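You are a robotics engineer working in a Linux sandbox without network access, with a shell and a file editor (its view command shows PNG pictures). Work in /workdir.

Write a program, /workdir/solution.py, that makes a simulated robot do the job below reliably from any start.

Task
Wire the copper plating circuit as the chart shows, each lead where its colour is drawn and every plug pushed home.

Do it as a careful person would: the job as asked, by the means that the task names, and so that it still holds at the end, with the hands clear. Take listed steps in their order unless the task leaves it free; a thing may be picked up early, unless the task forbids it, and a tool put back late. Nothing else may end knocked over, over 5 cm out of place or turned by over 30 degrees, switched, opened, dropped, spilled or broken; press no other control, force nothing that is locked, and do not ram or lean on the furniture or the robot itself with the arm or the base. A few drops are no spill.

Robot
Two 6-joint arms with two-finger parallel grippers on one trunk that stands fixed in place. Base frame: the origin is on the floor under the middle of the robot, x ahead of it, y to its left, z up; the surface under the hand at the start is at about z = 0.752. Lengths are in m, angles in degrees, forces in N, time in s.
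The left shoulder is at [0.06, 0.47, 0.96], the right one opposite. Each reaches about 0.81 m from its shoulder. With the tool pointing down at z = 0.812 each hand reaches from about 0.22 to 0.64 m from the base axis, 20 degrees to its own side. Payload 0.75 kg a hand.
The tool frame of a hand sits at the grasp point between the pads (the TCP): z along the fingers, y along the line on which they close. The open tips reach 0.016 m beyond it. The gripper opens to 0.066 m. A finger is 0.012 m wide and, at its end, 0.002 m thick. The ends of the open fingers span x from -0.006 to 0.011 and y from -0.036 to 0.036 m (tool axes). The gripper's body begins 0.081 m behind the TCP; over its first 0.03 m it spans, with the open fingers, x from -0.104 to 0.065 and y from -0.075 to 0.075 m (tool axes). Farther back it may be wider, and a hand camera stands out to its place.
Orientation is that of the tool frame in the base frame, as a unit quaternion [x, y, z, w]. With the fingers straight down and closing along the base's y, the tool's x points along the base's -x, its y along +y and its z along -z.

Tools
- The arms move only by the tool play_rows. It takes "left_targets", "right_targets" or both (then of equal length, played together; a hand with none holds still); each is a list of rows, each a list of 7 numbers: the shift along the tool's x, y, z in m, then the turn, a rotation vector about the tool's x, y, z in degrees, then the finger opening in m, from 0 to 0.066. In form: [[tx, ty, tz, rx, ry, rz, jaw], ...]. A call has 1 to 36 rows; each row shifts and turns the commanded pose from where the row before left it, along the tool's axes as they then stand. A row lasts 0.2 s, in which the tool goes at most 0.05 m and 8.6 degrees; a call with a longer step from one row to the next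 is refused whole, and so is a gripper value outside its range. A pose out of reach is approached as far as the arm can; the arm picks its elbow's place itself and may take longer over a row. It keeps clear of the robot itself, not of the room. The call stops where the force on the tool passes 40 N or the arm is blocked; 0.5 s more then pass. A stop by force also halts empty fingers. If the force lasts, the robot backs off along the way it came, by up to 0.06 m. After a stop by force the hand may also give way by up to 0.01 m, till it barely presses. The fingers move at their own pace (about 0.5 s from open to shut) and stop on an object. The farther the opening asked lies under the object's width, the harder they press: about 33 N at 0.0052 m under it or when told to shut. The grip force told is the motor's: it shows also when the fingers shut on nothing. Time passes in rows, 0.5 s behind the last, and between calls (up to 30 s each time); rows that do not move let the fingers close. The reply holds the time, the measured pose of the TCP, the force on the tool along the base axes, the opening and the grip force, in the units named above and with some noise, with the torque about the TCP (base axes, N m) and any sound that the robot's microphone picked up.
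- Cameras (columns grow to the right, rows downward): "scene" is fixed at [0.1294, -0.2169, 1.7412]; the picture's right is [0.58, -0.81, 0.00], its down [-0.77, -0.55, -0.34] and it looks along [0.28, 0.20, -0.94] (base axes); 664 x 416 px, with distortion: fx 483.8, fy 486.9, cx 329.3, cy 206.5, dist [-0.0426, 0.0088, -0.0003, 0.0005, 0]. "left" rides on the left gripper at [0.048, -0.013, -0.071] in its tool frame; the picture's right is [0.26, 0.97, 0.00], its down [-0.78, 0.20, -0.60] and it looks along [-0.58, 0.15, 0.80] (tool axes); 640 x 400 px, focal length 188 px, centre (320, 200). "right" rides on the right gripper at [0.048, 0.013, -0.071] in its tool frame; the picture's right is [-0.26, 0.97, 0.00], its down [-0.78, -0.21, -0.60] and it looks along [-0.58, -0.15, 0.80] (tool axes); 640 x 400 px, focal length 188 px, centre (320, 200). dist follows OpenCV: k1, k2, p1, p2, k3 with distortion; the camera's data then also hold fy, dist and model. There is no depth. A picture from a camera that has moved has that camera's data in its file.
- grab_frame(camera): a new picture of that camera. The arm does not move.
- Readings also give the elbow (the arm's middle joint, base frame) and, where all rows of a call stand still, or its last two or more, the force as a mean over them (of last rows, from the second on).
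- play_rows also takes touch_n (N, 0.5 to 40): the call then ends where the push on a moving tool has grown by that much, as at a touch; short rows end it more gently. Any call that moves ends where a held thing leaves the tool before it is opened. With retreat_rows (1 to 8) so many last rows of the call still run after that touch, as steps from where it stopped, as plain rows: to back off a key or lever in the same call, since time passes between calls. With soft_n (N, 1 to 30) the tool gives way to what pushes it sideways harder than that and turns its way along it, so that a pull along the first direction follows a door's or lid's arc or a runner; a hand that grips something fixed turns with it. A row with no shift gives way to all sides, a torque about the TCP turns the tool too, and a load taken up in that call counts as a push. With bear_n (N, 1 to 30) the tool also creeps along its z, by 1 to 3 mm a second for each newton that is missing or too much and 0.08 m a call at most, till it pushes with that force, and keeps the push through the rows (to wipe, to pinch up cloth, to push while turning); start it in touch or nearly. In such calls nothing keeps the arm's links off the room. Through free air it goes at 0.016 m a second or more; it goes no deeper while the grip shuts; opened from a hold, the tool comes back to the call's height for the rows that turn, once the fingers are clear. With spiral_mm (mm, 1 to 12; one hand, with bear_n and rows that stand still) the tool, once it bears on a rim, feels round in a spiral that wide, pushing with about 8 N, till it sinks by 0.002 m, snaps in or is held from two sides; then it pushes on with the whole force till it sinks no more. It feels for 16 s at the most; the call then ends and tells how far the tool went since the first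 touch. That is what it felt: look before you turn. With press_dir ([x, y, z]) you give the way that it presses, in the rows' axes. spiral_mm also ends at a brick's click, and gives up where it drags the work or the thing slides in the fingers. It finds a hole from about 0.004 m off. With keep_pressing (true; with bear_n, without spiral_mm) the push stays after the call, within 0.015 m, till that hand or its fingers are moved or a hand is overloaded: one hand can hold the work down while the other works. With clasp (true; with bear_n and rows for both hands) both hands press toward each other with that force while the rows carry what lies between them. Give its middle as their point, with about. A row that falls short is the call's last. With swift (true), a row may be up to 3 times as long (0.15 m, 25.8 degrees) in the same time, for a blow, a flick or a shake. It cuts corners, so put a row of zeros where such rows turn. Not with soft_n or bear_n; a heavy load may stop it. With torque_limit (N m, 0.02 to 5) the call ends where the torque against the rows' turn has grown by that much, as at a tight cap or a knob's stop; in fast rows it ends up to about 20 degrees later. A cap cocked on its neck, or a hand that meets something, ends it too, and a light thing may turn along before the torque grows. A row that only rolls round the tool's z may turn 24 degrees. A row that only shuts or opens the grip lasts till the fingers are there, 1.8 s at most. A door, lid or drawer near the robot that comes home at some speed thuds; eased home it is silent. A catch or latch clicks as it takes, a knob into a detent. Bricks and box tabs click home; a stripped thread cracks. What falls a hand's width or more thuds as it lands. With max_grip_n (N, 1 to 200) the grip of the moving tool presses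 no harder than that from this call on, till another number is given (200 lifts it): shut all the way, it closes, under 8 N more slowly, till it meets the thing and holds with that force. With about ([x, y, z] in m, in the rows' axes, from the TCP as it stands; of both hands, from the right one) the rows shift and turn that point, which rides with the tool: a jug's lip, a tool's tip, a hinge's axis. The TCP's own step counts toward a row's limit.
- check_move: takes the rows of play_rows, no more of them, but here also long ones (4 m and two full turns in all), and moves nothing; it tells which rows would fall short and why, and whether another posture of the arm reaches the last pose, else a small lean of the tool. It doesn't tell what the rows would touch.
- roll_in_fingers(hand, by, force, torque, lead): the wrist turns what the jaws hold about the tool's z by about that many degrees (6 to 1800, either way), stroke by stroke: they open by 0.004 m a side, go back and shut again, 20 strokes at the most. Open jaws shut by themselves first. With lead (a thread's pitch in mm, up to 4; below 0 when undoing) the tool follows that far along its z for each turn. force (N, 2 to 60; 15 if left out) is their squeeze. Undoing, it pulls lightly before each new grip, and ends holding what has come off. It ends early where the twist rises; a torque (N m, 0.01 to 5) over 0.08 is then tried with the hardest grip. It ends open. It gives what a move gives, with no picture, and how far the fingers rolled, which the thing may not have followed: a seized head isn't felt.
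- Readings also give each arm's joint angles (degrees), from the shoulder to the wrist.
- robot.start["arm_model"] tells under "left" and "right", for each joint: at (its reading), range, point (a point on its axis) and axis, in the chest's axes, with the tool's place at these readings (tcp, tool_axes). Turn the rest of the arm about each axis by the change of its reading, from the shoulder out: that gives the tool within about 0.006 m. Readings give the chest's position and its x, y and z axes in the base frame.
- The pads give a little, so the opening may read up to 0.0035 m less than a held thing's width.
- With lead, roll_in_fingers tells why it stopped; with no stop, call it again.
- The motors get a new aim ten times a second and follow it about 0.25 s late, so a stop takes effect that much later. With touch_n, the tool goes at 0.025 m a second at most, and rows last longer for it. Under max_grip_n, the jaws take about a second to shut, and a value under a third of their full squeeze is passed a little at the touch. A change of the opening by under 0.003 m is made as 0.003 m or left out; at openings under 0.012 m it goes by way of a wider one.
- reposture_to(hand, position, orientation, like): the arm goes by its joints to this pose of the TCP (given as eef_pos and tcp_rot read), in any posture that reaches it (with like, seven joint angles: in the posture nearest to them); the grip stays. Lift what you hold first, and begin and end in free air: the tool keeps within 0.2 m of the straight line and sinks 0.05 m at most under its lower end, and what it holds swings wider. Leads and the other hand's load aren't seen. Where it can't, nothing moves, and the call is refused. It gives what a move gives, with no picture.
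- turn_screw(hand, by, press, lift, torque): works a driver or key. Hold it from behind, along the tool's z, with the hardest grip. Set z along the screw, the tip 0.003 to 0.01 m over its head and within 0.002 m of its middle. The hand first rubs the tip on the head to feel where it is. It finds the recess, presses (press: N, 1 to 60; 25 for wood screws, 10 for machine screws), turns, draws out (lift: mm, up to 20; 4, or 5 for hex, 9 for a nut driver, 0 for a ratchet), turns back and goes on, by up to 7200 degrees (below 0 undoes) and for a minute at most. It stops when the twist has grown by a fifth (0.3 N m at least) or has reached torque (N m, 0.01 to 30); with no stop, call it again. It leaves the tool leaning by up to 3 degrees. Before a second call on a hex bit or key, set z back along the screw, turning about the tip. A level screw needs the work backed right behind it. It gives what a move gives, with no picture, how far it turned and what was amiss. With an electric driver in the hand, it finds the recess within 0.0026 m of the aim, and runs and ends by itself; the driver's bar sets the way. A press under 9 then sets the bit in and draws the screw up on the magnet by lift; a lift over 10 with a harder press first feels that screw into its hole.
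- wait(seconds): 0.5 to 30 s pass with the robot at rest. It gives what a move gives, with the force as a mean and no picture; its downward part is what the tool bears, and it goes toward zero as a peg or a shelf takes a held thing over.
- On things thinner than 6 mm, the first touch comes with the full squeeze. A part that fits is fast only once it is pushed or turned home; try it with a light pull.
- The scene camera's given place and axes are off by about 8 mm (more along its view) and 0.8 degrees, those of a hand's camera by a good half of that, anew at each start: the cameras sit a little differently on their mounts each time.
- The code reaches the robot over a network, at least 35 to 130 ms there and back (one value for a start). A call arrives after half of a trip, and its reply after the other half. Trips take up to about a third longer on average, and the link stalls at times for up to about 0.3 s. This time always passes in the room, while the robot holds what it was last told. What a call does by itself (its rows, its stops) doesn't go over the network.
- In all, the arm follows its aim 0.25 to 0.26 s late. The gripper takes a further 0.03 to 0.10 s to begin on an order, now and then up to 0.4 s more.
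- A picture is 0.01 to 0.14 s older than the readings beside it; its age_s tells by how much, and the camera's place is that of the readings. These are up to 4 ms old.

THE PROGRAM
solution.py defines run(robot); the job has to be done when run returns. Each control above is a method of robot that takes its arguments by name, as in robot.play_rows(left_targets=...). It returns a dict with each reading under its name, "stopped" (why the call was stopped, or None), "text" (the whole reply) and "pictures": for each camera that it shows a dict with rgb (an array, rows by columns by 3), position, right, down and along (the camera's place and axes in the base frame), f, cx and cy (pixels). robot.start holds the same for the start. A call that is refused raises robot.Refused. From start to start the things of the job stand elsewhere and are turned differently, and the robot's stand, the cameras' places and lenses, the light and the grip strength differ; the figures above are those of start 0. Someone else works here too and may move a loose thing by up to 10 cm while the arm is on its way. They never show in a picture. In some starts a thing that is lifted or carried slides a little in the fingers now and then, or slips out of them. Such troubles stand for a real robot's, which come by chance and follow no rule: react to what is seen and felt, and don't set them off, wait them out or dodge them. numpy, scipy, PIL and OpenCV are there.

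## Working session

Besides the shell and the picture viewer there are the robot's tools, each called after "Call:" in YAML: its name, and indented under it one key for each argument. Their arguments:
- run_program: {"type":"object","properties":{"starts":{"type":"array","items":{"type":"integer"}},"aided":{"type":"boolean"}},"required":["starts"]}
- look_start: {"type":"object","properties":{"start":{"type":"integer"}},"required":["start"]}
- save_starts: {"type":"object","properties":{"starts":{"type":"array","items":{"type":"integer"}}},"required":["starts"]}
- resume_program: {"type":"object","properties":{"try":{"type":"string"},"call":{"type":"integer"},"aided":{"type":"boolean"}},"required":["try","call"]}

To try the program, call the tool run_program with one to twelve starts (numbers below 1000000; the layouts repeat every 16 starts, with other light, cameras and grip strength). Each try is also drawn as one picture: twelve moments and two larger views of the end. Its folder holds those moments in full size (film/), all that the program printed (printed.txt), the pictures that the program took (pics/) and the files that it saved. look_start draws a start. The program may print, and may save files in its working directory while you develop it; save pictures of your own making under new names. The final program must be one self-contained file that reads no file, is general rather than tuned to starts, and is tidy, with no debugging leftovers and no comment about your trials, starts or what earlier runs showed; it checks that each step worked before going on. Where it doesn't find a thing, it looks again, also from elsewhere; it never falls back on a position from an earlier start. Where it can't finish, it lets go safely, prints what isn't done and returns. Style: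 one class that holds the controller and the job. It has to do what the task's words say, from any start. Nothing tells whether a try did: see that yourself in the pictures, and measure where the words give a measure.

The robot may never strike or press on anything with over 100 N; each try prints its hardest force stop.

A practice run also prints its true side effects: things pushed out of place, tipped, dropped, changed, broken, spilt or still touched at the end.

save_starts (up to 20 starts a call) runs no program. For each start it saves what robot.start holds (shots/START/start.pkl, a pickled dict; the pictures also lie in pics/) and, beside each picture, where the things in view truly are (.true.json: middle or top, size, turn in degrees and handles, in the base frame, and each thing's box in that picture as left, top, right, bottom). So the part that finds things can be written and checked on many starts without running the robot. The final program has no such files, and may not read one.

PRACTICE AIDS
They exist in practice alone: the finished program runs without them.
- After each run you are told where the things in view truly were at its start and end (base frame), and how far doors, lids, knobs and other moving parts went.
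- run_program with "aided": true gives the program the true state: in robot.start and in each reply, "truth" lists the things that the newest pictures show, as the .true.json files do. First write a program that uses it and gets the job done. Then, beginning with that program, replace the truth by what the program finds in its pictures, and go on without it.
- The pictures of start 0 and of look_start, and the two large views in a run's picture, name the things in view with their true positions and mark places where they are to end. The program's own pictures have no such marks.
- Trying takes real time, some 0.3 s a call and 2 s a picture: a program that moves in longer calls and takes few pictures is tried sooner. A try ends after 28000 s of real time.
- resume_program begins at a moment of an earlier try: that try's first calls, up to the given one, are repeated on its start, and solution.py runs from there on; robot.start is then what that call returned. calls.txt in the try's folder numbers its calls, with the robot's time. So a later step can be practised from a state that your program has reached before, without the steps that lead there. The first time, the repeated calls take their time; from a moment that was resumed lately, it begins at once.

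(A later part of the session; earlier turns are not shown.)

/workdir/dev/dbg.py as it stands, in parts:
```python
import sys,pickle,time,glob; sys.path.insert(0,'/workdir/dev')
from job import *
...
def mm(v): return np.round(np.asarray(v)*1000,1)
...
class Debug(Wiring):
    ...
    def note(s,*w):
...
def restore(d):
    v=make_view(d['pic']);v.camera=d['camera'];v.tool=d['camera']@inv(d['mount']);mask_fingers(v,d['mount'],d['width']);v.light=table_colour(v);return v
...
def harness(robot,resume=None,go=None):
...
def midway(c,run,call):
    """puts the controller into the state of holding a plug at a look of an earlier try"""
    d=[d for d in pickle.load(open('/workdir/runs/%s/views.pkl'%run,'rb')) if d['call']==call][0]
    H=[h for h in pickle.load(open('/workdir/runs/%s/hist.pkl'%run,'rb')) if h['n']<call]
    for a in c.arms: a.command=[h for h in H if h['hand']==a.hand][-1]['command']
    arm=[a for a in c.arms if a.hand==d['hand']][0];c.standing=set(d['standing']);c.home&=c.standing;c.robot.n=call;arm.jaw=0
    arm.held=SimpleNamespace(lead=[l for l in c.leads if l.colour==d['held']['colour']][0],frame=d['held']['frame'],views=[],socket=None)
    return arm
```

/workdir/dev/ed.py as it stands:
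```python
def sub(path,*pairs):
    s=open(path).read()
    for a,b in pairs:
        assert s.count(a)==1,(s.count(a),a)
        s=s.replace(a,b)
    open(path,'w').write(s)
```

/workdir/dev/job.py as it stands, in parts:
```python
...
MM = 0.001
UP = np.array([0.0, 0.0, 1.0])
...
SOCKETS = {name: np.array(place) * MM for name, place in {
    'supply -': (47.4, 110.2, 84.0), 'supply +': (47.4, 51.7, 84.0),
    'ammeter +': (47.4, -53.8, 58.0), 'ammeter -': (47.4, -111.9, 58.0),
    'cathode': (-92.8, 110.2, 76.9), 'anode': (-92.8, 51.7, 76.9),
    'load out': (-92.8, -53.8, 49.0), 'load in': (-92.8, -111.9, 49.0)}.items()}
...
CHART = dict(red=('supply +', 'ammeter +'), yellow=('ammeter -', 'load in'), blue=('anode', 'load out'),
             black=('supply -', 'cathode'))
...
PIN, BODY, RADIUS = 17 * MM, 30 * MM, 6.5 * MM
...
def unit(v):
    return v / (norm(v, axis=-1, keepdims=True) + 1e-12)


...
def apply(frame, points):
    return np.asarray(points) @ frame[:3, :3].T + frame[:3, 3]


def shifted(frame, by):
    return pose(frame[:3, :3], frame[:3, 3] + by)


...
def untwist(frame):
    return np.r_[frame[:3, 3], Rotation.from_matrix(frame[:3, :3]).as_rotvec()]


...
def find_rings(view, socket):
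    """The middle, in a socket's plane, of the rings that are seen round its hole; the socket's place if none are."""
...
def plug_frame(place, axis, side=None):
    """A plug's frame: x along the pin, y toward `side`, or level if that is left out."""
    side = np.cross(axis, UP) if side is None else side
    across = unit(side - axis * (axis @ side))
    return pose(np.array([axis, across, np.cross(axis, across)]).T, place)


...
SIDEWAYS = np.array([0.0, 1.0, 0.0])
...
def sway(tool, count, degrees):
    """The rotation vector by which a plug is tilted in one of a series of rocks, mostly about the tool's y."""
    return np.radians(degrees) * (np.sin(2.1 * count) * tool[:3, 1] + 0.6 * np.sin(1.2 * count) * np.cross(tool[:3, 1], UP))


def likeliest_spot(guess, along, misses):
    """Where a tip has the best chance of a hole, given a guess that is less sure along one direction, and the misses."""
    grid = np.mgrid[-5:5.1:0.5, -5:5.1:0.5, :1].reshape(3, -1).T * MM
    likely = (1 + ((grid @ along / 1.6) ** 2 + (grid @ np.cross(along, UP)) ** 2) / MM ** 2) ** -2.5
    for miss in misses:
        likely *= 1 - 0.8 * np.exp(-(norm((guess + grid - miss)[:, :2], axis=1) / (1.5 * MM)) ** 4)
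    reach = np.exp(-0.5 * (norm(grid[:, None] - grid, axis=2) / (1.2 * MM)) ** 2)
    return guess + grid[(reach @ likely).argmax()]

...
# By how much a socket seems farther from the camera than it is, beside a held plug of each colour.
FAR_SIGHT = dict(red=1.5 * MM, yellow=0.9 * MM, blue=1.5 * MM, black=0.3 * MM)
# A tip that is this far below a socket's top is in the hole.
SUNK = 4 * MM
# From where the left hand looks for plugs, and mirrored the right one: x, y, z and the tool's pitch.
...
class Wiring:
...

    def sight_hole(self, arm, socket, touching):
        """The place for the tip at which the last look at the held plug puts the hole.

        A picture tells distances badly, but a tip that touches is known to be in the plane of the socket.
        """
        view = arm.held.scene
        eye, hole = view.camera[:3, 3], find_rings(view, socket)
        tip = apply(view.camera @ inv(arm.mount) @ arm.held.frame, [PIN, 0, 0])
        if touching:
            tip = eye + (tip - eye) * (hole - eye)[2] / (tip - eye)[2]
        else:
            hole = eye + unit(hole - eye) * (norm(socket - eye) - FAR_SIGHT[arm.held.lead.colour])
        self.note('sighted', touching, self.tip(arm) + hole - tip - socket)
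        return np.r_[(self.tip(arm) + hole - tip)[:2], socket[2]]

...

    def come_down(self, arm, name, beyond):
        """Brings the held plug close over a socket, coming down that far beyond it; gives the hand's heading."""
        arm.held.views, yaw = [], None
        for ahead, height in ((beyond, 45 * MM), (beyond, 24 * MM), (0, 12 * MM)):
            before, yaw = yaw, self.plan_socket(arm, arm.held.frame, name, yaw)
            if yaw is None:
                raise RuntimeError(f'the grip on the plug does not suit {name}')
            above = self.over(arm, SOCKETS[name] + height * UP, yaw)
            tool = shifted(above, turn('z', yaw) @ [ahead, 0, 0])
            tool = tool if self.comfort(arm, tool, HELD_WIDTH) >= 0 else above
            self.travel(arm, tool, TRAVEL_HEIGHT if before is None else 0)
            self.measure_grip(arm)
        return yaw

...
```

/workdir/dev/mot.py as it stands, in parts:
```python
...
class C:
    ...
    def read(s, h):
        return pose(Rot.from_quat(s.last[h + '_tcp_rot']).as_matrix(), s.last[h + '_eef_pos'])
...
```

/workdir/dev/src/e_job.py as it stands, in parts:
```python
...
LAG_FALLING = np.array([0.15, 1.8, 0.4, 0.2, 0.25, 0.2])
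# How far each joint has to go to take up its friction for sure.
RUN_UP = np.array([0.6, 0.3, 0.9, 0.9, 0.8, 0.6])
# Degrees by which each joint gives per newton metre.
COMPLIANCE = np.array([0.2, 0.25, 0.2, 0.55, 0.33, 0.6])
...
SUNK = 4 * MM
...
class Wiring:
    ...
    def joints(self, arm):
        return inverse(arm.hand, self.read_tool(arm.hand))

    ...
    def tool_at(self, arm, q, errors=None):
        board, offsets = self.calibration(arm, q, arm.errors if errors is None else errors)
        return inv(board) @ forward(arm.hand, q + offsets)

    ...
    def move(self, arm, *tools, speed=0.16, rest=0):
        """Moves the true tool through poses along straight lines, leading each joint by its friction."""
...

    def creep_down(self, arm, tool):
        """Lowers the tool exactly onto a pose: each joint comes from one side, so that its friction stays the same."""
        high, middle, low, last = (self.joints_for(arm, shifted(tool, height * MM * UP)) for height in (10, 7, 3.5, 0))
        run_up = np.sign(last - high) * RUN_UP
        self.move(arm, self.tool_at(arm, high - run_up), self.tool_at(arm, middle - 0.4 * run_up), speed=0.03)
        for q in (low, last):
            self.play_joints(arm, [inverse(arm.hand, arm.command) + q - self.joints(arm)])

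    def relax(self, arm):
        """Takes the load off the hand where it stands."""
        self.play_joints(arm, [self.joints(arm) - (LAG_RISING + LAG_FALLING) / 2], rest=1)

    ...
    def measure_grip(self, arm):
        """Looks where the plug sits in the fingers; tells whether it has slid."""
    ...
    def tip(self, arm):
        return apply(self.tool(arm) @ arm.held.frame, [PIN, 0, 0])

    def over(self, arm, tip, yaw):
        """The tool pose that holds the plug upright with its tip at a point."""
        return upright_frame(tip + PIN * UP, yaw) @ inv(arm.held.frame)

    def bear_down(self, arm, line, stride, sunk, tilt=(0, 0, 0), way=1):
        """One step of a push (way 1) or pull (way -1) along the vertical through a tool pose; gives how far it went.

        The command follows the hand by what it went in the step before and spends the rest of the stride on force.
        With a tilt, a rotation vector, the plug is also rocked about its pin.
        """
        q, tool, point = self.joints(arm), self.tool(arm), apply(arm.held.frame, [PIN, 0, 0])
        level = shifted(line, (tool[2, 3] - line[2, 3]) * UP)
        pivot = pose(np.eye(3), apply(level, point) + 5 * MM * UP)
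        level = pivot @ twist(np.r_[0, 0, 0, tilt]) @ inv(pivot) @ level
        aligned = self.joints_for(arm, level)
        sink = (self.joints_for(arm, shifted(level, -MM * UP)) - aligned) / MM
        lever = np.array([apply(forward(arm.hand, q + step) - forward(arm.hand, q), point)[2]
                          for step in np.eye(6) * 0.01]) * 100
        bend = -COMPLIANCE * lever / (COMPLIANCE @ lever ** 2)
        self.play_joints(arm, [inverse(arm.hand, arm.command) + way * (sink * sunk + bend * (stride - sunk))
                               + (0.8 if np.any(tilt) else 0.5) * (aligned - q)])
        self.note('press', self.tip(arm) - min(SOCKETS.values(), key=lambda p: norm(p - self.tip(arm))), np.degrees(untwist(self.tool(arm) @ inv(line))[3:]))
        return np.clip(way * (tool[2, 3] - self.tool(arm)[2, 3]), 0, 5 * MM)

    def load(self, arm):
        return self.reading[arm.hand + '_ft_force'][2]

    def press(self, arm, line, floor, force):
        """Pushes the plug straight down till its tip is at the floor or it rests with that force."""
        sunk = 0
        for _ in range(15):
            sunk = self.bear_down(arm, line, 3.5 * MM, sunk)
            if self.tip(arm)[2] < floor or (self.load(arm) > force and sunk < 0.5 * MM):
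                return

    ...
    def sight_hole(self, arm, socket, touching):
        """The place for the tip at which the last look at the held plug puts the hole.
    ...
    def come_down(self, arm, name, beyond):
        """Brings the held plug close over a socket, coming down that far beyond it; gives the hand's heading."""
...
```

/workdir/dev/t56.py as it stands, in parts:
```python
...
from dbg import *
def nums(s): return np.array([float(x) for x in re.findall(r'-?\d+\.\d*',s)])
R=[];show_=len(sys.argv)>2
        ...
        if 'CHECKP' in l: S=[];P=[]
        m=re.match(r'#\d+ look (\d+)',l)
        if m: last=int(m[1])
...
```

View /workdir/view/a.png

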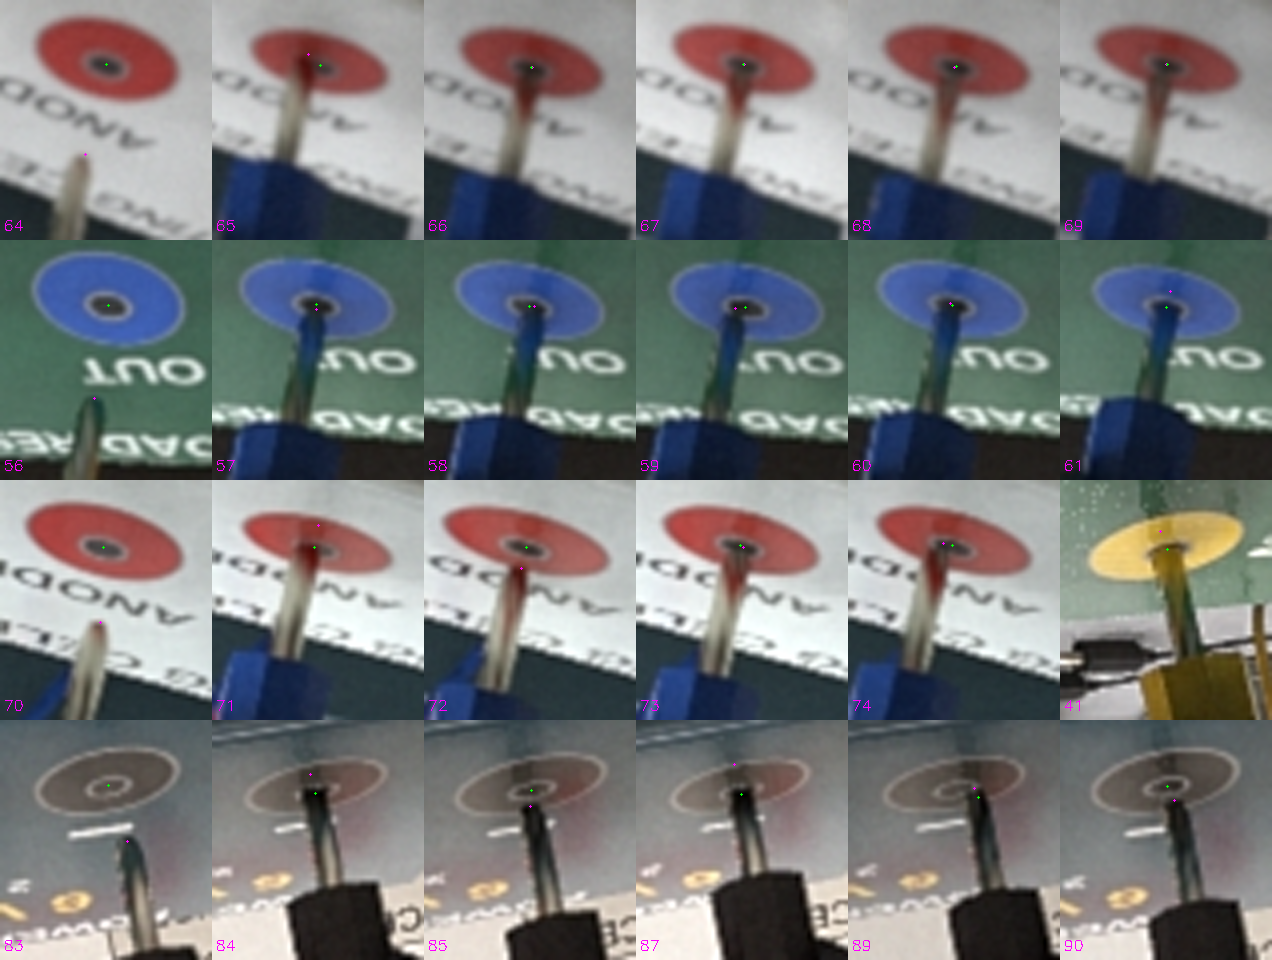

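```bash
cd /workdir; f(){ grep -B$3 -A3 " look $2 " runs/034_start$1/log.txt | grep "\* \|truth" | cut -c1-150; echo; }; f 182 84 5; f 182 87 8; f 180 71 5; f 180 41 8; f 180 61 5; f 179 66 5
```

```text
  * press [-0.3 -2.6  0.5] [-0.2 -0.2  0.2] lag [-0.  -0.4 -0.7 -0.3  0.4 -0.3] F [-1.3, -1.1, 4.4] 0.0122
  * press [-0.8 -2.   0.3] [ 0.1 -0.1  0.1] lag [ 0.1 -0.6 -0.8 -0.5  0.4 -0. ] F [-0.5, -1.2, 4.3] 0.0122
  * press [-0.6 -1.8 -0.5] [ 0.3 -0.1  0.2] lag [ 0.  -0.7 -0.8 -1.1  0.1  0.5] F [3.0, 3.9, 4.6] 0.0122
  * press [-0.7 -1.8 -1. ] [0.2 0.  0.3] lag [-0.  -1.  -0.9 -1.  -0.1  0.3] F [0.9, 1.3, 6.6] 0.0122
  * pecked [-0.7 -1.8 -1. ]
       truth red [46.5 52.  96. ] yaw -24 tilt 1 | bla [ 45.5 109.  111. ] yaw 16 tilt 2 ; tool pitch 56.8 held centre [ 46.4 109.  111.5]
  * held black [16.3  0.4 20.7] ang 58.0 lean 1.6 q 0.70  0.70 0.70 
  * sighted True [ 6.4 -0.4 -1.1]

  * sighted True [ 0.4 -0.9  0.6]
  * slide [-2.6 -0.8 -0.6]
  * press [ 2.6 -0.5  0.6] [ 0.1  0.2 -0.2] lag [ 0.1 -0.3 -1.1 -2.2  0.3  0.9] F [5.1, 5.7, 8.1] 0.012
  * press [ 2.3 -1.1  0.5] [ 0.7 -0.2 -0.3] lag [-0.1 -0.1 -1.6 -1.   0.2 -0.1] F [6.4, 8.4, 8.5] 0.012
  * press [ 0.7 -1.8  0.6] [-0.  -0.4 -0.2] lag [-0.1 -0.2 -1.2 -1.9  0.3  0.9] F [3.0, 2.9, 8.3] 0.012
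  * press [-0.7 -2.5  0.5] [-1.3  1.   0.4] lag [-0.2 -0.5 -0.9 -1.  -0.  -0.5] F [1.2, -1.7, 7.8] 0.012
  * press [-2.  -1.5 -2.3] [ 0.3  0.5 -0.9] lag [-0.1 -0.3 -1.3  1.   0.4 -1.1] F [0.9, 2.3, 3.2] 0.012
  * slid [-2.  -1.5 -2.3]
       truth red [46.5 52.  96. ] yaw -24 tilt 1 | bla [ 44.5 109.  110. ] yaw 15 tilt 5 ; tool pitch 56.3 held centre [ 45.7 109.1 110.2]
  * held black [15.9  0.2 21.2] ang 56.8 lean 1.3 q 0.66  0.66 0.66 
  * sighted True [10.2  0.5 -2.2]

  * peck [-2.5 -2.1  0. ] [-2.  -2.7  2. ] lag [ 0.4 -0.5  0.6  0.8 -0.  -0.7] F [-0.5, 3.3, 1.6] 0.0122
  * press [-2.2 -2.3 -0.9] [-0.1 -0.  -0.1] lag [ 0.4 -0.5  0.5  1.  -0.1 -0.9] F [-0.6, 5.5, 3.6] 0.0122
  * press [-2.  -2.2 -1.1] [ 0.1 -0.  -0. ] lag [ 0.4 -0.8  0.3  0.9  0.1 -0.3] F [-2.0, 7.8, 7.0] 0.0122
  * pecked [-2.  -2.2 -1.1]
       truth blu [-94.5  51.  104. ] yaw -45 tilt 3 ; tool pitch 63.5 held centre [-95.2  49.9 105.2]
  * held blue [19.9  0.  18.1] ang 65.5 lean 0.4 q 0.45  0.45 0.44 
  * sighted True [ 2.9 -0.9 -1.3]

  * sighted True [ 0.6  0.5 -0.2]
  * slide [-2.1 -0.7  0.2]
  * press [ 2.8  1.1 -0.1] [ 0.3 -1.   0.5] lag [ 0.4 -0.2 -1.3 -1.7  1.6  0.2] F [1.8, 6.9, 12.6] 0.0122
  * press [2.8 1.1 0. ] [ 0.4 -0.9  0.5] lag [ 0.2 -0.6 -0.6 -1.7  0.4  0.3] F [1.9, 2.3, 11.5] 0.0122
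  * press [-0.9  0.2 -0.6] [ 0.5  0.4 -0.6] lag [ 0.1 -0.6 -0.4 -0.7  0.2  0.5] F [0.2, -4.0, 3.6] 0.0122
  * press [-1.   0.1 -0.6] [ 0.3  0.9 -0.4] lag [ 0.2 -0.9 -0.5 -0.8  0.7  0.8] F [1.3, -1.9, 6.0] 0.0122
  * press [-0.3  0.6 -2.2] [-0.7  0.6  0.4] lag [ 0.2 -1.2 -0.4 -0.8  0.2  0.1] F [0.0, 0.6, 5.8] 0.0122
  * slid [-0.3  0.6 -2.2]
       truth yel [ -92.5 -111.    74. ] yaw -9 tilt 2 ; tool pitch 59.6 held centre [ -93.7 -111.2   75.8]
  * held yellow [17.8 -0.2 18.8] ang 61.1 lean 0.2 q 0.51  0.51 0.51 
  * sighted True [ 2.5 -4.2 -1.8]

  * press [-0.2 -0.1  0.6] [-0.1 -0.1  0.1] lag [ 0.3 -0.5 -0.   0.9  0.1 -0.5] F [1.0, 4.1, 3.9] 0.0122
  * press [-0.2 -0.2  0.6] [-0.2 -0.1 -0.1] lag [ 0.3 -0.8  0.   1.1 -0.  -0.5] F [-0.1, 3.8, 6.2] 0.0122
  * press [-0.2 -0.2  0.5] [-0.3 -0.2  0.1] lag [ 0.3 -0.9 -0.1  1.5  0.1 -0.9] F [-0.3, 0.9, 6.0] 0.0122
  * press [-0.6  0.3  0.1] [ 0.2 -0.3 -0.1] lag [ 0.3 -1.1 -0.3  1.5  0.2 -0.5] F [-3.3, 6.4, 7.3] 0.0122
  * pecked [-0.6  0.3  0.1]
       truth yel [ -92.5 -110.    60. ] yaw -11 tilt 1 | blu [-94.5 -51.   73. ] yaw -30 tilt 4 ; tool pitch 55.9 held centre [-94.1 -53.6  76.3]
  * held blue [16.1 -0.2 21. ] ang 55.9 lean -1.0 q 0.40  0.40 0.44 
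  * sighted True [ 4.  -1.8 -0.1]

  * peck [0.9 0.1 0. ] [2.5 0.5 1.5] lag [ 0.3 -0.7 -0.6 -0.1 -0.   0.6] F [-0.5, -1.0, 1.3] 0.0122
  * press [ 2.1  0.8 -0.8] [-0.1 -0.2  0.1] lag [ 0.3 -0.7 -0.4  0.4 -0.1 -0. ] F [0.4, -1.9, 4.1] 0.0122
  * press [ 2.1  0.8 -0.8] [-0.1 -0.1  0.1] lag [ 0.4 -1.1 -0.4  0.4 -0.   0.1] F [0.4, 0.3, 5.8] 0.0122
  * press [ 2.1  0.7 -0.8] [-0.  -0.2 -0. ] lag [ 0.4 -1.4 -0.4  0.8 -0.   0. ] F [-0.4, 1.8, 8.2] 0.0122
  * pecked [ 2.1  0.7 -0.8]
       truth blu [-91.5  53.  104. ] yaw 15 tilt 4 ; tool pitch 56.3 held centre [-91.   52.6 105.1]
  * held blue [17.   0.2 24.4] ang 56.6 lean -0.0 q 0.43  0.43 0.43 
  * sighted True [ 1.5  0.3 -0.8]
```

```bash
cd /workdir; cat > /tmp/e.py <<'EOF'
import sys; sys.path.insert(0,'/workdir/dev')
from ed import sub
p='/workdir/dev/src/e_job.py'
s=open(p).read()
a=s.index("    def creep_down(self"); b=s.index("    def relax(self")
s=s[:a]+s[b:]
a=s.index("# How far each joint has to go"); b=s.index("# Degrees by which each joint gives")
s=s[:a]+"# What a degree of each joint counts against a small move: joints with a long lever and much friction are spared.\nRELUCTANCE = np.array([30, 0.3, 3, 0.3, 0.3, 0.3]) * MM\n"+s[b:]
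open(p,'w').write(s)
sub(p,("    def bear_down(self",'''    def guide_tip(self, arm, goal):
        """Makes a small move of the tip, mostly from the wrist, where friction spoils it least."""
        q, point = self.joints(arm), apply(arm.held.frame, [PIN, 0, 0])
        here, *others = (self.tool_at(arm, q + step) for step in np.r_[np.zeros((1, 6)), np.eye(6) * 0.01])
        slopes = 100 * np.array([np.r_[apply(tool - here, point), 0.05 * untwist(tool @ inv(here))[3:]]
                                 for tool in others]).T
        change = np.linalg.pinv(np.r_[slopes, np.diag(RELUCTANCE)])[:, :3] @ (goal - self.tip(arm))
        self.move(arm, self.tool_at(arm, q + change), speed=0.01)

    def bear_down(self'''))
EOF
python3 /tmp/e.py; sh dev/build.sh
cat > dev/head_t60.py <<'EOF'
import sys
sys.path.insert(0, '/workdir/dev')
from dbg import *
RUN,STATE,CALL,NAME='034_start183',153,172,'load in'
def go(c):
    arm=midway(c,RUN,CALL);rs=np.random.default_rng(1);c.verbose=False
    yaw=c.come_down(arm,NAME,0);S=SOCKETS[NAME];hole=c.sight_hole(arm,S,False);known=False
    for k in range(30):
        a=rs.random()*6.283;r=(rs.random()*1.8+.5)*MM*(1 if known else .5)
        aim=hole+r*np.array([np.cos(a),np.sin(a),0])
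        c.move(arm,*(c.over(arm,aim+h*MM*UP,yaw) for h in (11,7)),speed=.03)
        for h in (3.5,0): c.guide_tip(arm,aim+h*MM*UP)
        out=[mm(c.tip(arm)-hole)];floor=S[2]-SUNK
        c.press(arm, c.tool(arm), floor, 6.5);out+=['a',mm(c.tip(arm)-hole),c.load(arm)]
        if c.tip(arm)[2]>floor:
            c.press(arm,c.tool(arm),floor,11);out+=['b',mm(c.tip(arm)-hole),c.load(arm)]
        line,sunk=c.tool(arm),0
        for rocks in range(1,9):
            if c.tip(arm)[2]>floor and (rocks<5 or sunk>.4*MM):
                stride = np.clip(10 - c.load(arm), -2, 3) * MM
                sunk = c.bear_down(arm, line, stride + sunk, sunk, sway(line, rocks, 1.4));out+=['c',mm(c.tip(arm)-hole)]
        ok=c.tip(arm)[2]<floor
        print('RES',k,int(ok),*out,c.robot.n)
        if ok:
            c.relax(arm);new=np.r_[c.tip(arm)[:2],S[2]];print('   HOLE',mm(new-S));hole=(hole+new)/2 if known else new;known=True
        c.move(arm, shifted(c.tool(arm), (S[2]+.012-c.tip(arm)[2]) * UP), speed=0.05)
    arm.held.views=[];c.measure_grip(arm)
def run(robot):
    harness(robot,(RUN,STATE),go)
EOF
cp dev/head_t60.py solution.py
```

```text
(no output)
```

Call:
resume_program:
  try: "034_start183"
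  call: 172

```text
start 183: the program ran to its end; ended at 525 s after 285 calls; force stops 0; side effects: pl yellow plug b is still touched; picture: runs/037_start183/film.png
truly, at the start (base frame, m): red test lead middle [0.526, 0.115, 0.743]; red banana plug middle [0.386, 0.155, 0.747], turned -97.0 degrees; red banana plug middle [0.381, 0.111, 0.747], turned -97.0 degrees; yellow test lead middle [0.465, -0.329, 0.743]; yellow banana plug middle [0.325, -0.309, 0.747], turned -88.0 degrees; yellow banana plug middle [0.317, -0.354, 0.747], turned -86.0 degrees; blue test lead middle [0.381, 0.175, 0.742]; blue banana plug middle [0.288, 0.145, 0.747], turned -120.0 degrees; blue banana plug middle [0.267, 0.107, 0.747], turned -120.0 degrees; black test lead middle [0.494, -0.375, 0.743]; black banana plug middle [0.357, -0.423, 0.747], turned -62.0 degrees; black banana plug middle [0.377, -0.462, 0.747], turned -62.0 degrees; centrifuge rotor middle [0.335, -0.575, 0.761], turned -90.0 degrees; wiring chart middle [0.714, -0.166, 0.873], turned -92.0 degrees; centrifuge lid middle [0.555, -0.575, 0.777], turned -90.0 degrees
truly, at the end (base frame, m): red test lead middle [0.547, -0.096, 0.826]; red banana plug middle [0.465, -0.048, 0.836], turned -154.0 degrees; red banana plug middle [0.465, -0.152, 0.81], turned -159.0 degrees; yellow test lead middle [0.445, -0.252, 0.809]; yellow banana plug middle [0.465, -0.21, 0.81], turned -90.0 degrees; yellow banana plug middle [0.329, -0.211, 0.835], turned -4.0 degrees; blue test lead middle [0.381, 0.175, 0.742]; blue banana plug middle [0.288, 0.145, 0.747], turned -120.0 degrees; blue banana plug middle [0.267, 0.107, 0.747], turned -119.0 degrees; black test lead middle [0.487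, -0.357, 0.743]; black banana plug middle [0.355, -0.405, 0.747], turned -54.0 degrees; black banana plug middle [0.378, -0.462, 0.747], turned -61.0 degrees; centrifuge rotor middle [0.335, -0.575, 0.761], turned -90.0 degrees; wiring chart middle [0.714, -0.166, 0.873], turned -92.0 degrees; centrifuge lid middle [0.555, -0.575, 0.777], turned -90.0 degrees
 home 3, calls 457, clock 525, real 1031 []
```

```bash
cd /workdir; grep "^RES\|HOLE\|\* held" runs/037_start183/log.txt | sed 's/  */ /g; s/\[ /[/g'
```

```text
 * held yellow [16.1 -0.3 19.9] ang 52.5 lean -0.3 q 0.36 0.36 0.28 
 * held yellow [16. -0.3 20.1] ang 52.9 lean -0.1 q 0.36 0.36 0.43 
 * held yellow [16.2 -0.2 19.8] ang 54.5 lean 0.3 q 0.44 0.44 0.49 
RES 0 1 [-1. 0.6 -0.8] a [-0.3 -0.1 -5.2] 6.1 184
 HOLE [-0.5 0.7 0. ]
RES 1 1 [1.3 0.7 -0.4] a [1.6 0.9 -0.4] 11.4 b [1.8 0.7 -0.5] 16.5 c [2.3 1. -0.9] c [2.7 0.9 -1. ] c [1.2 -0.3 -3.3] c [1.4 -0. -4.9] 195
 HOLE [1.2 1. 0. ]
RES 2 0 [-0.8 1.3 -0.4] a [-0.6 1.4 -0.4] 13.1 b [-0.5 1.4 -0.4] 15.8 c [0.5 1.4 -0.9] c [0.8 1.5 -0.6] c [0.7 1.1 -0.7] c [0.2 0.9 -0.8] 206
RES 3 1 [0.2 -1.6 -1.1] a [1. -1. -4.2] 8.9 213
 HOLE [1.4 0.1 0. ]
RES 4 1 [-0.7 -1.2 -1.2] a [0.2 -0.8 -5. ] 10.3 222
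 HOLE [1. 0.2 0. ]
RES 5 1 [0.3 -1.6 -1. ] a [0.2 -1.5 -1.3] 6.7 b [-0.1 -0.6 -4.8] 8.0 230
 HOLE [1.2 -0.1 0. ]
RES 6 1 [-1.1 0.8 -1.3] a [0. 0.1 -4.2] 6.7 237
 HOLE [1.3 0.2 0. ]
RES 7 1 [-1. 0.8 -1. ] a [-0.8 1.3 -1.1] 6.9 b [-0.3 -0.1 -5.4] 6.1 245
 HOLE [0.9 0.2 0. ]
RES 8 1 [0.6 -0.1 -1.8] a [0.1 -0.1 -6. ] 5.7 252
 HOLE [0.9 0.2 0. ]
RES 9 0 [0.1 2. -0.9] a [0.1 2. -1. ] 10.6 b [0.2 1.9 -0.9] 14.0 c [0.2 2. -0.9] c [0.3 2.2 -0.9] c [0.3 2.2 -0.9] c [0.4 2. -0.7] 263
RES 10 0 [0.2 -2.8 -0.7] a [0.6 -2.5 -0.7] 13.1 b [0.6 -2.5 -0.6] 15.1 c [0.6 -2.4 -0.8] c [0.8 -2.1 -0.7] c [0.6 -2.1 -0.7] c [0.1 -2.4 -0.7] 273
RES 11 0 [-2.3 -1.1 -1. ] a [-2.2 -1.1 -1. ] 7.8 b [-2.1 -1. -0.9] 13.5 c [-1.9 -1.1 -0.8] c [-1.8 -0.9 -0.7] c [-1.7 -0.8 -0.9] c [-1.9 -1.3 -1. ] 283
RES 12 1 [1.2 -1.9 -1.1] a [1.5 -1.7 -1.1] 10.8 b [1.7 -1.6 -1.1] 16.4 c [2.4 -1.3 -1.1] c [2.9 -0.7 -1. ] c [0.7 -0.8 -2.7] c [0.4 -0.7 -4.7] 293
 HOLE [1.6 -0.2 0. ]
RES 13 0 [-0.9 -1.4 -1.4] a [-0.8 -1.4 -1.3] 10.3 b [-0.6 -1.3 -1.3] 12.4 c [-0.5 -1.5 -1.5] c [-0.5 -1.2 -1.4] c [-0.8 -1.4 -1.2] c [-1.1 -1.6 -1.3] 304
RES 14 1 [0.8 1.2 -0.9] a [0.3 0.2 -4.1] 2.7 309
 HOLE [1.5 0.1 0. ]
RES 15 1 [-0.8 -0.9 -1.6] a [-0.7 -0.6 -2. ] 9.5 b [-0.6 -0.5 -2.1] 12.7 c [-1.5 -0.8 -5.1] 318
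 HOLE [0.3 -0.1 0. ]
RES 16 0 [-1.3 -2.8 -1.4] a [-1.1 -2.4 -1.2] 7.9 b [-0.9 -2.4 -1.2] 11.9 c [-0.6 -1.8 -1.6] c [-0.7 -1.5 -1.5] c [-1.2 -1.8 -1.4] c [-1.8 -2.6 -1.5] 329
RES 17 0 [-2.1 -1.9 -1.5] a [-2. -2. -1.5] 8.6 b [-1.9 -2.2 -1.4] 11.8 c [-1.9 -2.2 -1.6] c [-1.9 -2. -1.6] c [-2.2 -2.3 -1.5] c [-2.3 -2.7 -1.4] 339
RES 18 1 [0.8 -0.4 -0.9] a [1.2 0.2 -1.7] 13.0 b [1.2 0.2 -1.8] 14.8 c [0.4 0.5 -6.5] 347
 HOLE [1.1 0.6 0. ]
RES 19 1 [-0.9 -1.2 -1.3] a [-0.7 -1.4 -1.8] 7.9 b [-0.6 -0.8 -4.9] 7.6 355
 HOLE [0.4 -0.2 0. ]
RES 20 0 [-1.3 -2.5 -0.7] a [-1.3 -2.5 -1.7] 14.2 b [-1.2 -2.6 -1.7] 16.0 c [-0.9 -2.2 -1.9] c [-0.8 -2. -1.9] c [-1. -2.2 -1.9] c [-1.4 -3. -1.9] 367
RES 21 1 [-0.6 -1. -0.2] a [-0.6 -1.5 -1.8] 12.3 b [-0.3 -1.5 -1.8] 17.3 c [-0.5 -1.5 -1.9] c [-0.2 0.1 -4.3] 376
 HOLE [0.8 -0.1 0. ]
RES 22 1 [1.1 -0.2 -0.2] a [-0.2 0.1 -4.8] 3.6 383
 HOLE [0.8 0.1 0. ]
RES 23 0 [-2.5 -0.9 -0.2] a [-2.1 -1.4 -1.9] 16.1 b [-2. -1.4 -1.8] 18.3 c [-1.7 -1.2 -1.9] c [-1.6 -1. -1.8] c [-2. -1.1 -1.9] c [-2.2 -1.3 -1.9] 395
RES 24 1 [2.1 1.5 -0.4] a [1.6 -0. -2.6] 12.6 b [1.5 0. -2.7] 14.9 c [0.3 0.4 -6.8] 403
 HOLE [1.1 0.5 0. ]
RES 25 0 [-0.7 -3.1 -1.2] a [-1.2 -2.9 -1.8] 12.6 b [-1.2 -3. -1.8] 15.3 c [-1.2 -2.9 -1.9] c [-1.1 -2.7 -1.8] c [-1.2 -2.7 -1.8] c [-0.8 -2.5 -2.1] 415
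RES 26 1 [1.4 2.3 -0.2] a [1.1 1.4 -2.6] 12.6 b [1.4 1.3 -2.6] 17.8 c [2.1 1.3 -3.2] c [2.2 1.4 -3.2] c [1.2 0.4 -5.6] 425
 HOLE [2.5 0.6 0. ]
RES 27 1 [0.6 0.5 -0.7] a [0. 0.1 -4.9] 4.3 432
 HOLE [2.7 0. 0. ]
RES 28 0 [1.5 -3.4 -1.4] a [1.8 -3.8 -2.3] 13.4 b [1.9 -3.8 -2.3] 18.4 c [2.4 -3.7 -2.5] c [2.5 -3.7 -2.4] c [2.3 -3.7 -2.4] c [2.1 -4.3 -2.5] 444
RES 29 0 [-0.1 -3.1 -1.4] a [0.4 -2.3 -2.5] 9.1 b [0.6 -2.3 -2.5] 15.3 c [1.7 -1.8 -2.9] c [1.8 -1.6 -2.8] c [1.3 -1.7 -2.6] c [0.6 -2.6 -2.7] 455
 * held yellow [15.5 -0.2 16.5] ang 59.2 lean 0.0 q 0.41 0.41 0.42 
```

```bash
cd /workdir; cat > dev/t61.py <<'EOF'
import sys,re; sys.path.insert(0,'/workdir/dev')
from dbg import *
def nums(s): return np.array([float(x) for x in re.findall(r'-?\d+\.\d*',s)])
R=[];seq=0
for run in sorted(sum((glob.glob(a) for a in sys.argv[1:]),[])):
    V=pickle.load(open(run+'/views.pkl','rb'));S=[]
    for l in open(run+'/log.txt'):
        if 'CHECKP' in l: S=[]
        m=re.match(r'#\d+ look (\d+)',l)
        if m: last=int(m[1])
        if '* held' in l: n=nums(l);fr=plug_frame(n[:3]*MM,unit(np.array([np.sin(np.radians(n[3])),np.radians(n[4]),np.cos(np.radians(n[3]))])),SIDEWAYS)
        if '* sighted' in l: S.append(('True' in l,last,fr))
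        if '* pecked' in l or '* slid ' in l:
            p=nums(l)
            if p[2]<-4:
                seq+=1
                for k,(t,i,f) in enumerate(S):
                    d=V[i];v=restore(d);tip=apply(v.tool@f,[PIN,0,0]);mt=apply(d['model']@f,[PIN,0,0]);so=min(SOCKETS.values(),key=lambda p:norm(p-tip));hole=find_rings(v,so);eye=v.camera[:3,3]
                    al=unit((tip-eye)*[1,1,0]);col=d['held']['colour']
                    a=eye+unit(hole-eye)*norm(so-eye)-tip;b=hole-(eye+(tip-eye)*(hole-eye)[2]/(tip-eye)[2])
                    e=lambda o:((mt+o-so)/MM-p)@al
                    R.append([seq,k,len(S),list(CHART).index(col),e(a),e(b),(tip-so)[2]/MM])
                S=[]
R=np.array(R);np.set_printoptions(precision=2)
for c in range(4):
    for k,m in (('hover',R[:,1]==0),('first',R[:,1]==1),('later',R[:,1]>1)):
        m=m&(R[:,3]==c);X=R[m][:,4:6];X=np.c_[X,X.mean(1)]
        print(list(CHART)[c],k,m.sum(),'median',np.median(X,0),'mad',1.48*np.median(abs(X-np.median(X,0)),0),'std',X.std(0),'z',np.median(R[m,6]).round(1))
EOF
python3 dev/t61.py 'runs/033_*' 'runs/034_*'
```

```text
red hover 18 median [  1.36 -18.24  -8.58] mad [0.76 6.63 3.86] std [0.97 6.76 3.31] z 9.6
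red first 14 median [1.07 0.   0.51] mad [0.67 0.7  0.71] std [0.69 0.51 0.54] z 0.7
red later 0 median [nan nan nan] mad [nan nan nan] std [nan nan nan] z nan
yellow hover 15 median [  0.47 -24.53 -12.22] mad [1.28 4.77 2.43] std [1.03 7.5  3.69] z 11.6
yellow first 15 median [0.73 0.07 0.38] mad [1.16 1.12 1.25] std [0.96 1.08 0.99] z 0.7
yellow later 26 median [1.83 1.04 1.39] mad [0.53 0.69 0.56] std [0.97 1.38 0.99] z 0.7
blue hover 18 median [  0.97 -21.31 -10.67] mad [0.97 7.5  3.2 ] std [1.09 8.67 4.24] z 10.3
blue first 17 median [1.07 0.12 0.49] mad [1.1  0.91 0.91] std [1.08 1.68 1.32] z 0.4
blue later 21 median [2.14 2.9  2.61] mad [0.62 0.74 0.45] std [1.04 1.52 1.17] z 0.1
black hover 17 median [  0.47 -16.8   -8.11] mad [0.84 3.07 1.87] std [1.3  3.68 1.91] z 8.4
black first 16 median [0.27 0.36 0.33] mad [1.15 0.88 1.04] std [1.29 1.77 1.31] z 0.5
black later 13 median [0.48 0.46 0.56] mad [1.7  1.09 2.24] std [1.64 3.25 2.18] z 0.0
numpy/_core/fromnumeric.py:3860: RuntimeWarning: Mean of empty slice.
  return _methods._mean(a, axis=axis, dtype=dtype,
numpy/_core/_methods.py:136: RuntimeWarning: invalid value encountered in divide
  ret = um.true_divide(
numpy/_core/_methods.py:222: RuntimeWarning: Degrees of freedom <= 0 for slice
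  ret = _var(a, axis=axis, dtype=dtype, out=out, ddof=ddof,
numpy/_core/_methods.py:180: RuntimeWarning: invalid value encountered in divide
  arrmean = um.true_divide(arrmean, div, out=arrmean,
numpy/_core/_methods.py:211: RuntimeWarning: invalid value encountered in divide
  ret = um.true_divide(
numpy/_core/_methods.py:144: RuntimeWarning: invalid value encountered in scalar divide
  ret = ret.dtype.type(ret / rcount)
```

```bash
cd /workdir; cat > /tmp/e.py <<'EOF'
import sys; sys.path.insert(0,'/workdir/dev')
from ed import sub
p='/workdir/dev/src/e_job.py'
s=open(p).read()
a=s.index("    def sight_hole(self"); b=s.index("    def come_down(self")
s=s[:a]+'''    def sight_hole(self, arm, socket):
        """The place for the tip at which the last look at the held plug puts the hole."""
        view = arm.held.scene
        eye, tip = view.camera[:3, 3], apply(view.camera @ inv(arm.mount) @ arm.held.frame, [PIN, 0, 0])
        hole = eye + unit(find_rings(view, socket) - eye) * (norm(socket - eye) - FAR_SIGHT[arm.held.lead.colour])
        self.note('sighted', False, self.tip(arm) + hole - tip - socket)
        return np.r_[(self.tip(arm) + hole - tip)[:2], socket[2]]

    def peck(self, arm, aim, yaw):
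        """Sets the tip down at a place, presses lightly and rocks it; tells whether it sank into a hole."""
        self.move(arm, *(self.over(arm, aim + height * MM * UP, yaw) for height in (10, 7)), speed=0.03)
        for height in (3.5, 0.3):
            self.guide_tip(arm, aim + height * MM * UP)
        self.note('peck', aim - min(SOCKETS.values(), key=lambda p: norm(p - aim)), self.tip(arm) - aim)
        floor = aim[2] - 4.5 * MM
        self.press(arm, self.tool(arm), floor, 7.5)
        line, sunk = self.tool(arm), 0
        for rocks in range(1, 9):
            if self.tip(arm)[2] > floor and (rocks < 5 or sunk > 0.4 * MM):
                stride = np.clip(10 - self.load(arm), -2, 3) * MM
                sunk = self.bear_down(arm, line, stride + sunk, sunk, sway(line, rocks, 1.4))
        self.note('pecked', self.tip(arm) - min(SOCKETS.values(), key=lambda p: norm(p - aim)))
        return self.tip(arm)[2] <= floor

    def find_hole(self, arm, socket, yaw):
        """Sets the tip down, each time where the hole is most likely to be, until it sinks in."""
        along = unit((self.tip(arm) - (self.tool(arm) @ arm.mount)[:3, 3]) * [1, 1, 0])
        sightings, misses = [], []
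        for _ in range(10):
            sightings.append(self.sight_hole(arm, socket))
            if misses:
                self.move(arm, shifted(self.tool(arm), 14 * MM * UP), speed=0.05, rest=1)
            if self.peck(arm, likeliest_spot(np.median(sightings[-3:], 0), along, misses[-6:]), yaw):
                return
            arm.held.views = []
            if self.measure_grip(arm):
                sightings, misses = [], []
            misses.append(self.tip(arm))
        raise RuntimeError('the pin did not find the hole')

'''+s[b:]
open(p,'w').write(s)
sub(p,("FAR_SIGHT = dict(red=1.5 * MM, yellow=0.9 * MM, blue=1.5 * MM, black=0.3 * MM)\n# A tip that is this far below a socket's top is in the hole.\nSUNK = 4 * MM","FAR_SIGHT = dict(red=1.3 * MM, yellow=1.0 * MM, blue=1.5 * MM, black=0.5 * MM)"))
sub('/workdir/dev/src/d_plan.py',("axis=1) / (1.5 * MM)) ** 4)","axis=1) / (1.7 * MM)) ** 4)"),("axis=2) / (1.2 * MM)) ** 2)","axis=2) / (1.3 * MM)) ** 2)"))
EOF
python3 /tmp/e.py; sh dev/build.sh; cd dev; python3 -c "import job"; grep -n SUNK job.py; cd ..;  awk '/CHECKPOINT blue 299/,/CHECKPOINT blue 429/' runs/034_start183/log.txt | grep "\* sighted\|\* pecked\|\* slid \|truth\|held " | cut -c1-150 | sed -n '18,62p'
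```

```text
  * held blue [18.2 -0.2 22.7] ang 55.6 lean -0.5 q 0.43  0.43 0.43 
  * sighted True [ 5.8 -0.5 -2.5]
  * pecked [ 4.1 -0.7 -0. ]
       truth yel [ -92.5 -110.    60. ] yaw 40 tilt 1 | blu [-88.5 -52.   77. ] yaw 1 tilt 2 ; tool pitch 56.2 held centre [-89.8 -54.1  77.9]
  * held blue [18.1 -0.3 23.1] ang 54.2 lean -0.8 q 0.45  0.45 0.45 
  * sighted True [ 0.9  0.  -0.1]
  * pecked [ 2.1  1.5 -0.1]
       truth yel [ -92.5 -110.    60. ] yaw 40 tilt 1 | blu [-89.5 -51.   76. ] yaw 1 tilt 1 ; tool pitch 54.3 held centre [-91.  -52.3  77.8]
  * held blue [18.4 -0.2 22.6] ang 56.2 lean -0.5 q 0.43  0.43 0.42 
  * sighted True [0.4 0.1 0. ]
  * slid [ 0.8 -0.1  0. ]
       truth yel [ -92.5 -110.    60. ] yaw 40 tilt 1 | blu [-90.5 -52.   76. ] yaw 0 tilt 4 ; tool pitch 56.4 held centre [-92.6 -53.9  77.7]
  * held blue [18.3  0.4 22.5] ang 57.1 lean 1.2 q 0.40  0.40 0.42 
  * sighted True [0.7 0.2 0.1]
  * pecked [ 2.1 -0.3  0.1]
       truth yel [ -92.5 -110.    60. ] yaw 40 tilt 1 | blu [-89.5 -52.   76. ] yaw 1 tilt 4 ; tool pitch 57.4 held centre [-91.4 -54.   77.7]
  * held blue [18.   0.2 23. ] ang 55.7 lean 1.1 q 0.41  0.41 0.43 
  * sighted True [ 1.  -0.1  0.1]
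  * slid [-1.7 -0.8 -0.4]
       truth yel [ -92.5 -110.    60. ] yaw 40 tilt 1 | blu [-92.5 -53.   76. ] yaw 1 tilt 7 ; tool pitch 55.7 held centre [-94.9 -54.6  77.3]
  * held blue [16.9  0.5 23.4] ang 53.5 lean 1.6 q 0.42  0.42 0.42 
  * sighted True [0.3 0.1 0.3]
  * pecked [2.3 0.4 0.2]
       truth yel [ -92.5 -110.    60. ] yaw 40 tilt 1 | blu [-89.5 -52.   76. ] yaw 1 tilt 6 ; tool pitch 53.9 held centre [-91.1 -53.4  78. ]
  * held blue [16.3  0.2 24.4] ang 50.9 lean 0.9 q 0.42  0.42 0.43 
  * sighted True [0.8 0.1 0.2]
  * slid [-0.9  0.8 -0.1]
       truth yel [ -92.5 -110.    60. ] yaw 40 tilt 1 | blu [-92.5 -52.   76. ] yaw 0 tilt 8 ; tool pitch 50.5 held centre [-94.1 -53.2  77.5]
  * held blue [15.6  0.4 24.5] ang 50.7 lean 1.5 q 0.42  0.42 0.46 
  * sighted True [0.4 0.2 0.5]
  * pecked [ 3.2 -1.5  0.2]
       truth yel [ -92.5 -110.    60. ] yaw 40 tilt 1 | blu [-88.5 -53.   76. ] yaw 0 tilt 8 ; tool pitch 50.9 held centre [-90.  -55.   77.9]
  * held blue [15.   0.2 25.2] ang 48.4 lean 1.2 q 0.43  0.43 0.48 
  * sighted True [ 0.8 -0.1  0.2]
  * pecked [2.8 0.6 0.2]
       truth yel [ -92.5 -110.    60. ] yaw 40 tilt 1 | blu [-89.5 -52.   76. ] yaw 1 tilt 6 ; tool pitch 48.9 held centre [-90.8 -53.1  78. ]
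  * held blue [14.9  0.3 25.3] ang 46.3 lean 1.0 q 0.42  0.42 0.40 
  * sighted True [0.3 0.1 0.3]
  * slid [-0.5 -0.6 -0.1]
       truth yel [ -92.5 -110.    60. ] yaw 40 tilt 1 | blu [-91.5 -53.   76. ] yaw 1 tilt 10 ; tool pitch 46.3 held centre [-93.9 -54.   77.4]
  * held blue [13.1  0.5 25.2] ang 34.0 lean 0.4 q 0.43 SLID 0.34 0.43 
  * sighted True [-1.4  0.2  1.6]
  * pecked [1.4 1.2 1.7]
       truth yel [ -92.5 -110.    60. ] yaw 40 tilt 1 | blu [-89.5 -51.   77. ] yaw 2 tilt 2 ; tool pitch 34.3 held centre [-92.3 -52.2  79.5]
  * held blue [13.   0.4 24.7] ang 34.9 lean 0.1 q 0.42  0.42 0.41 
```

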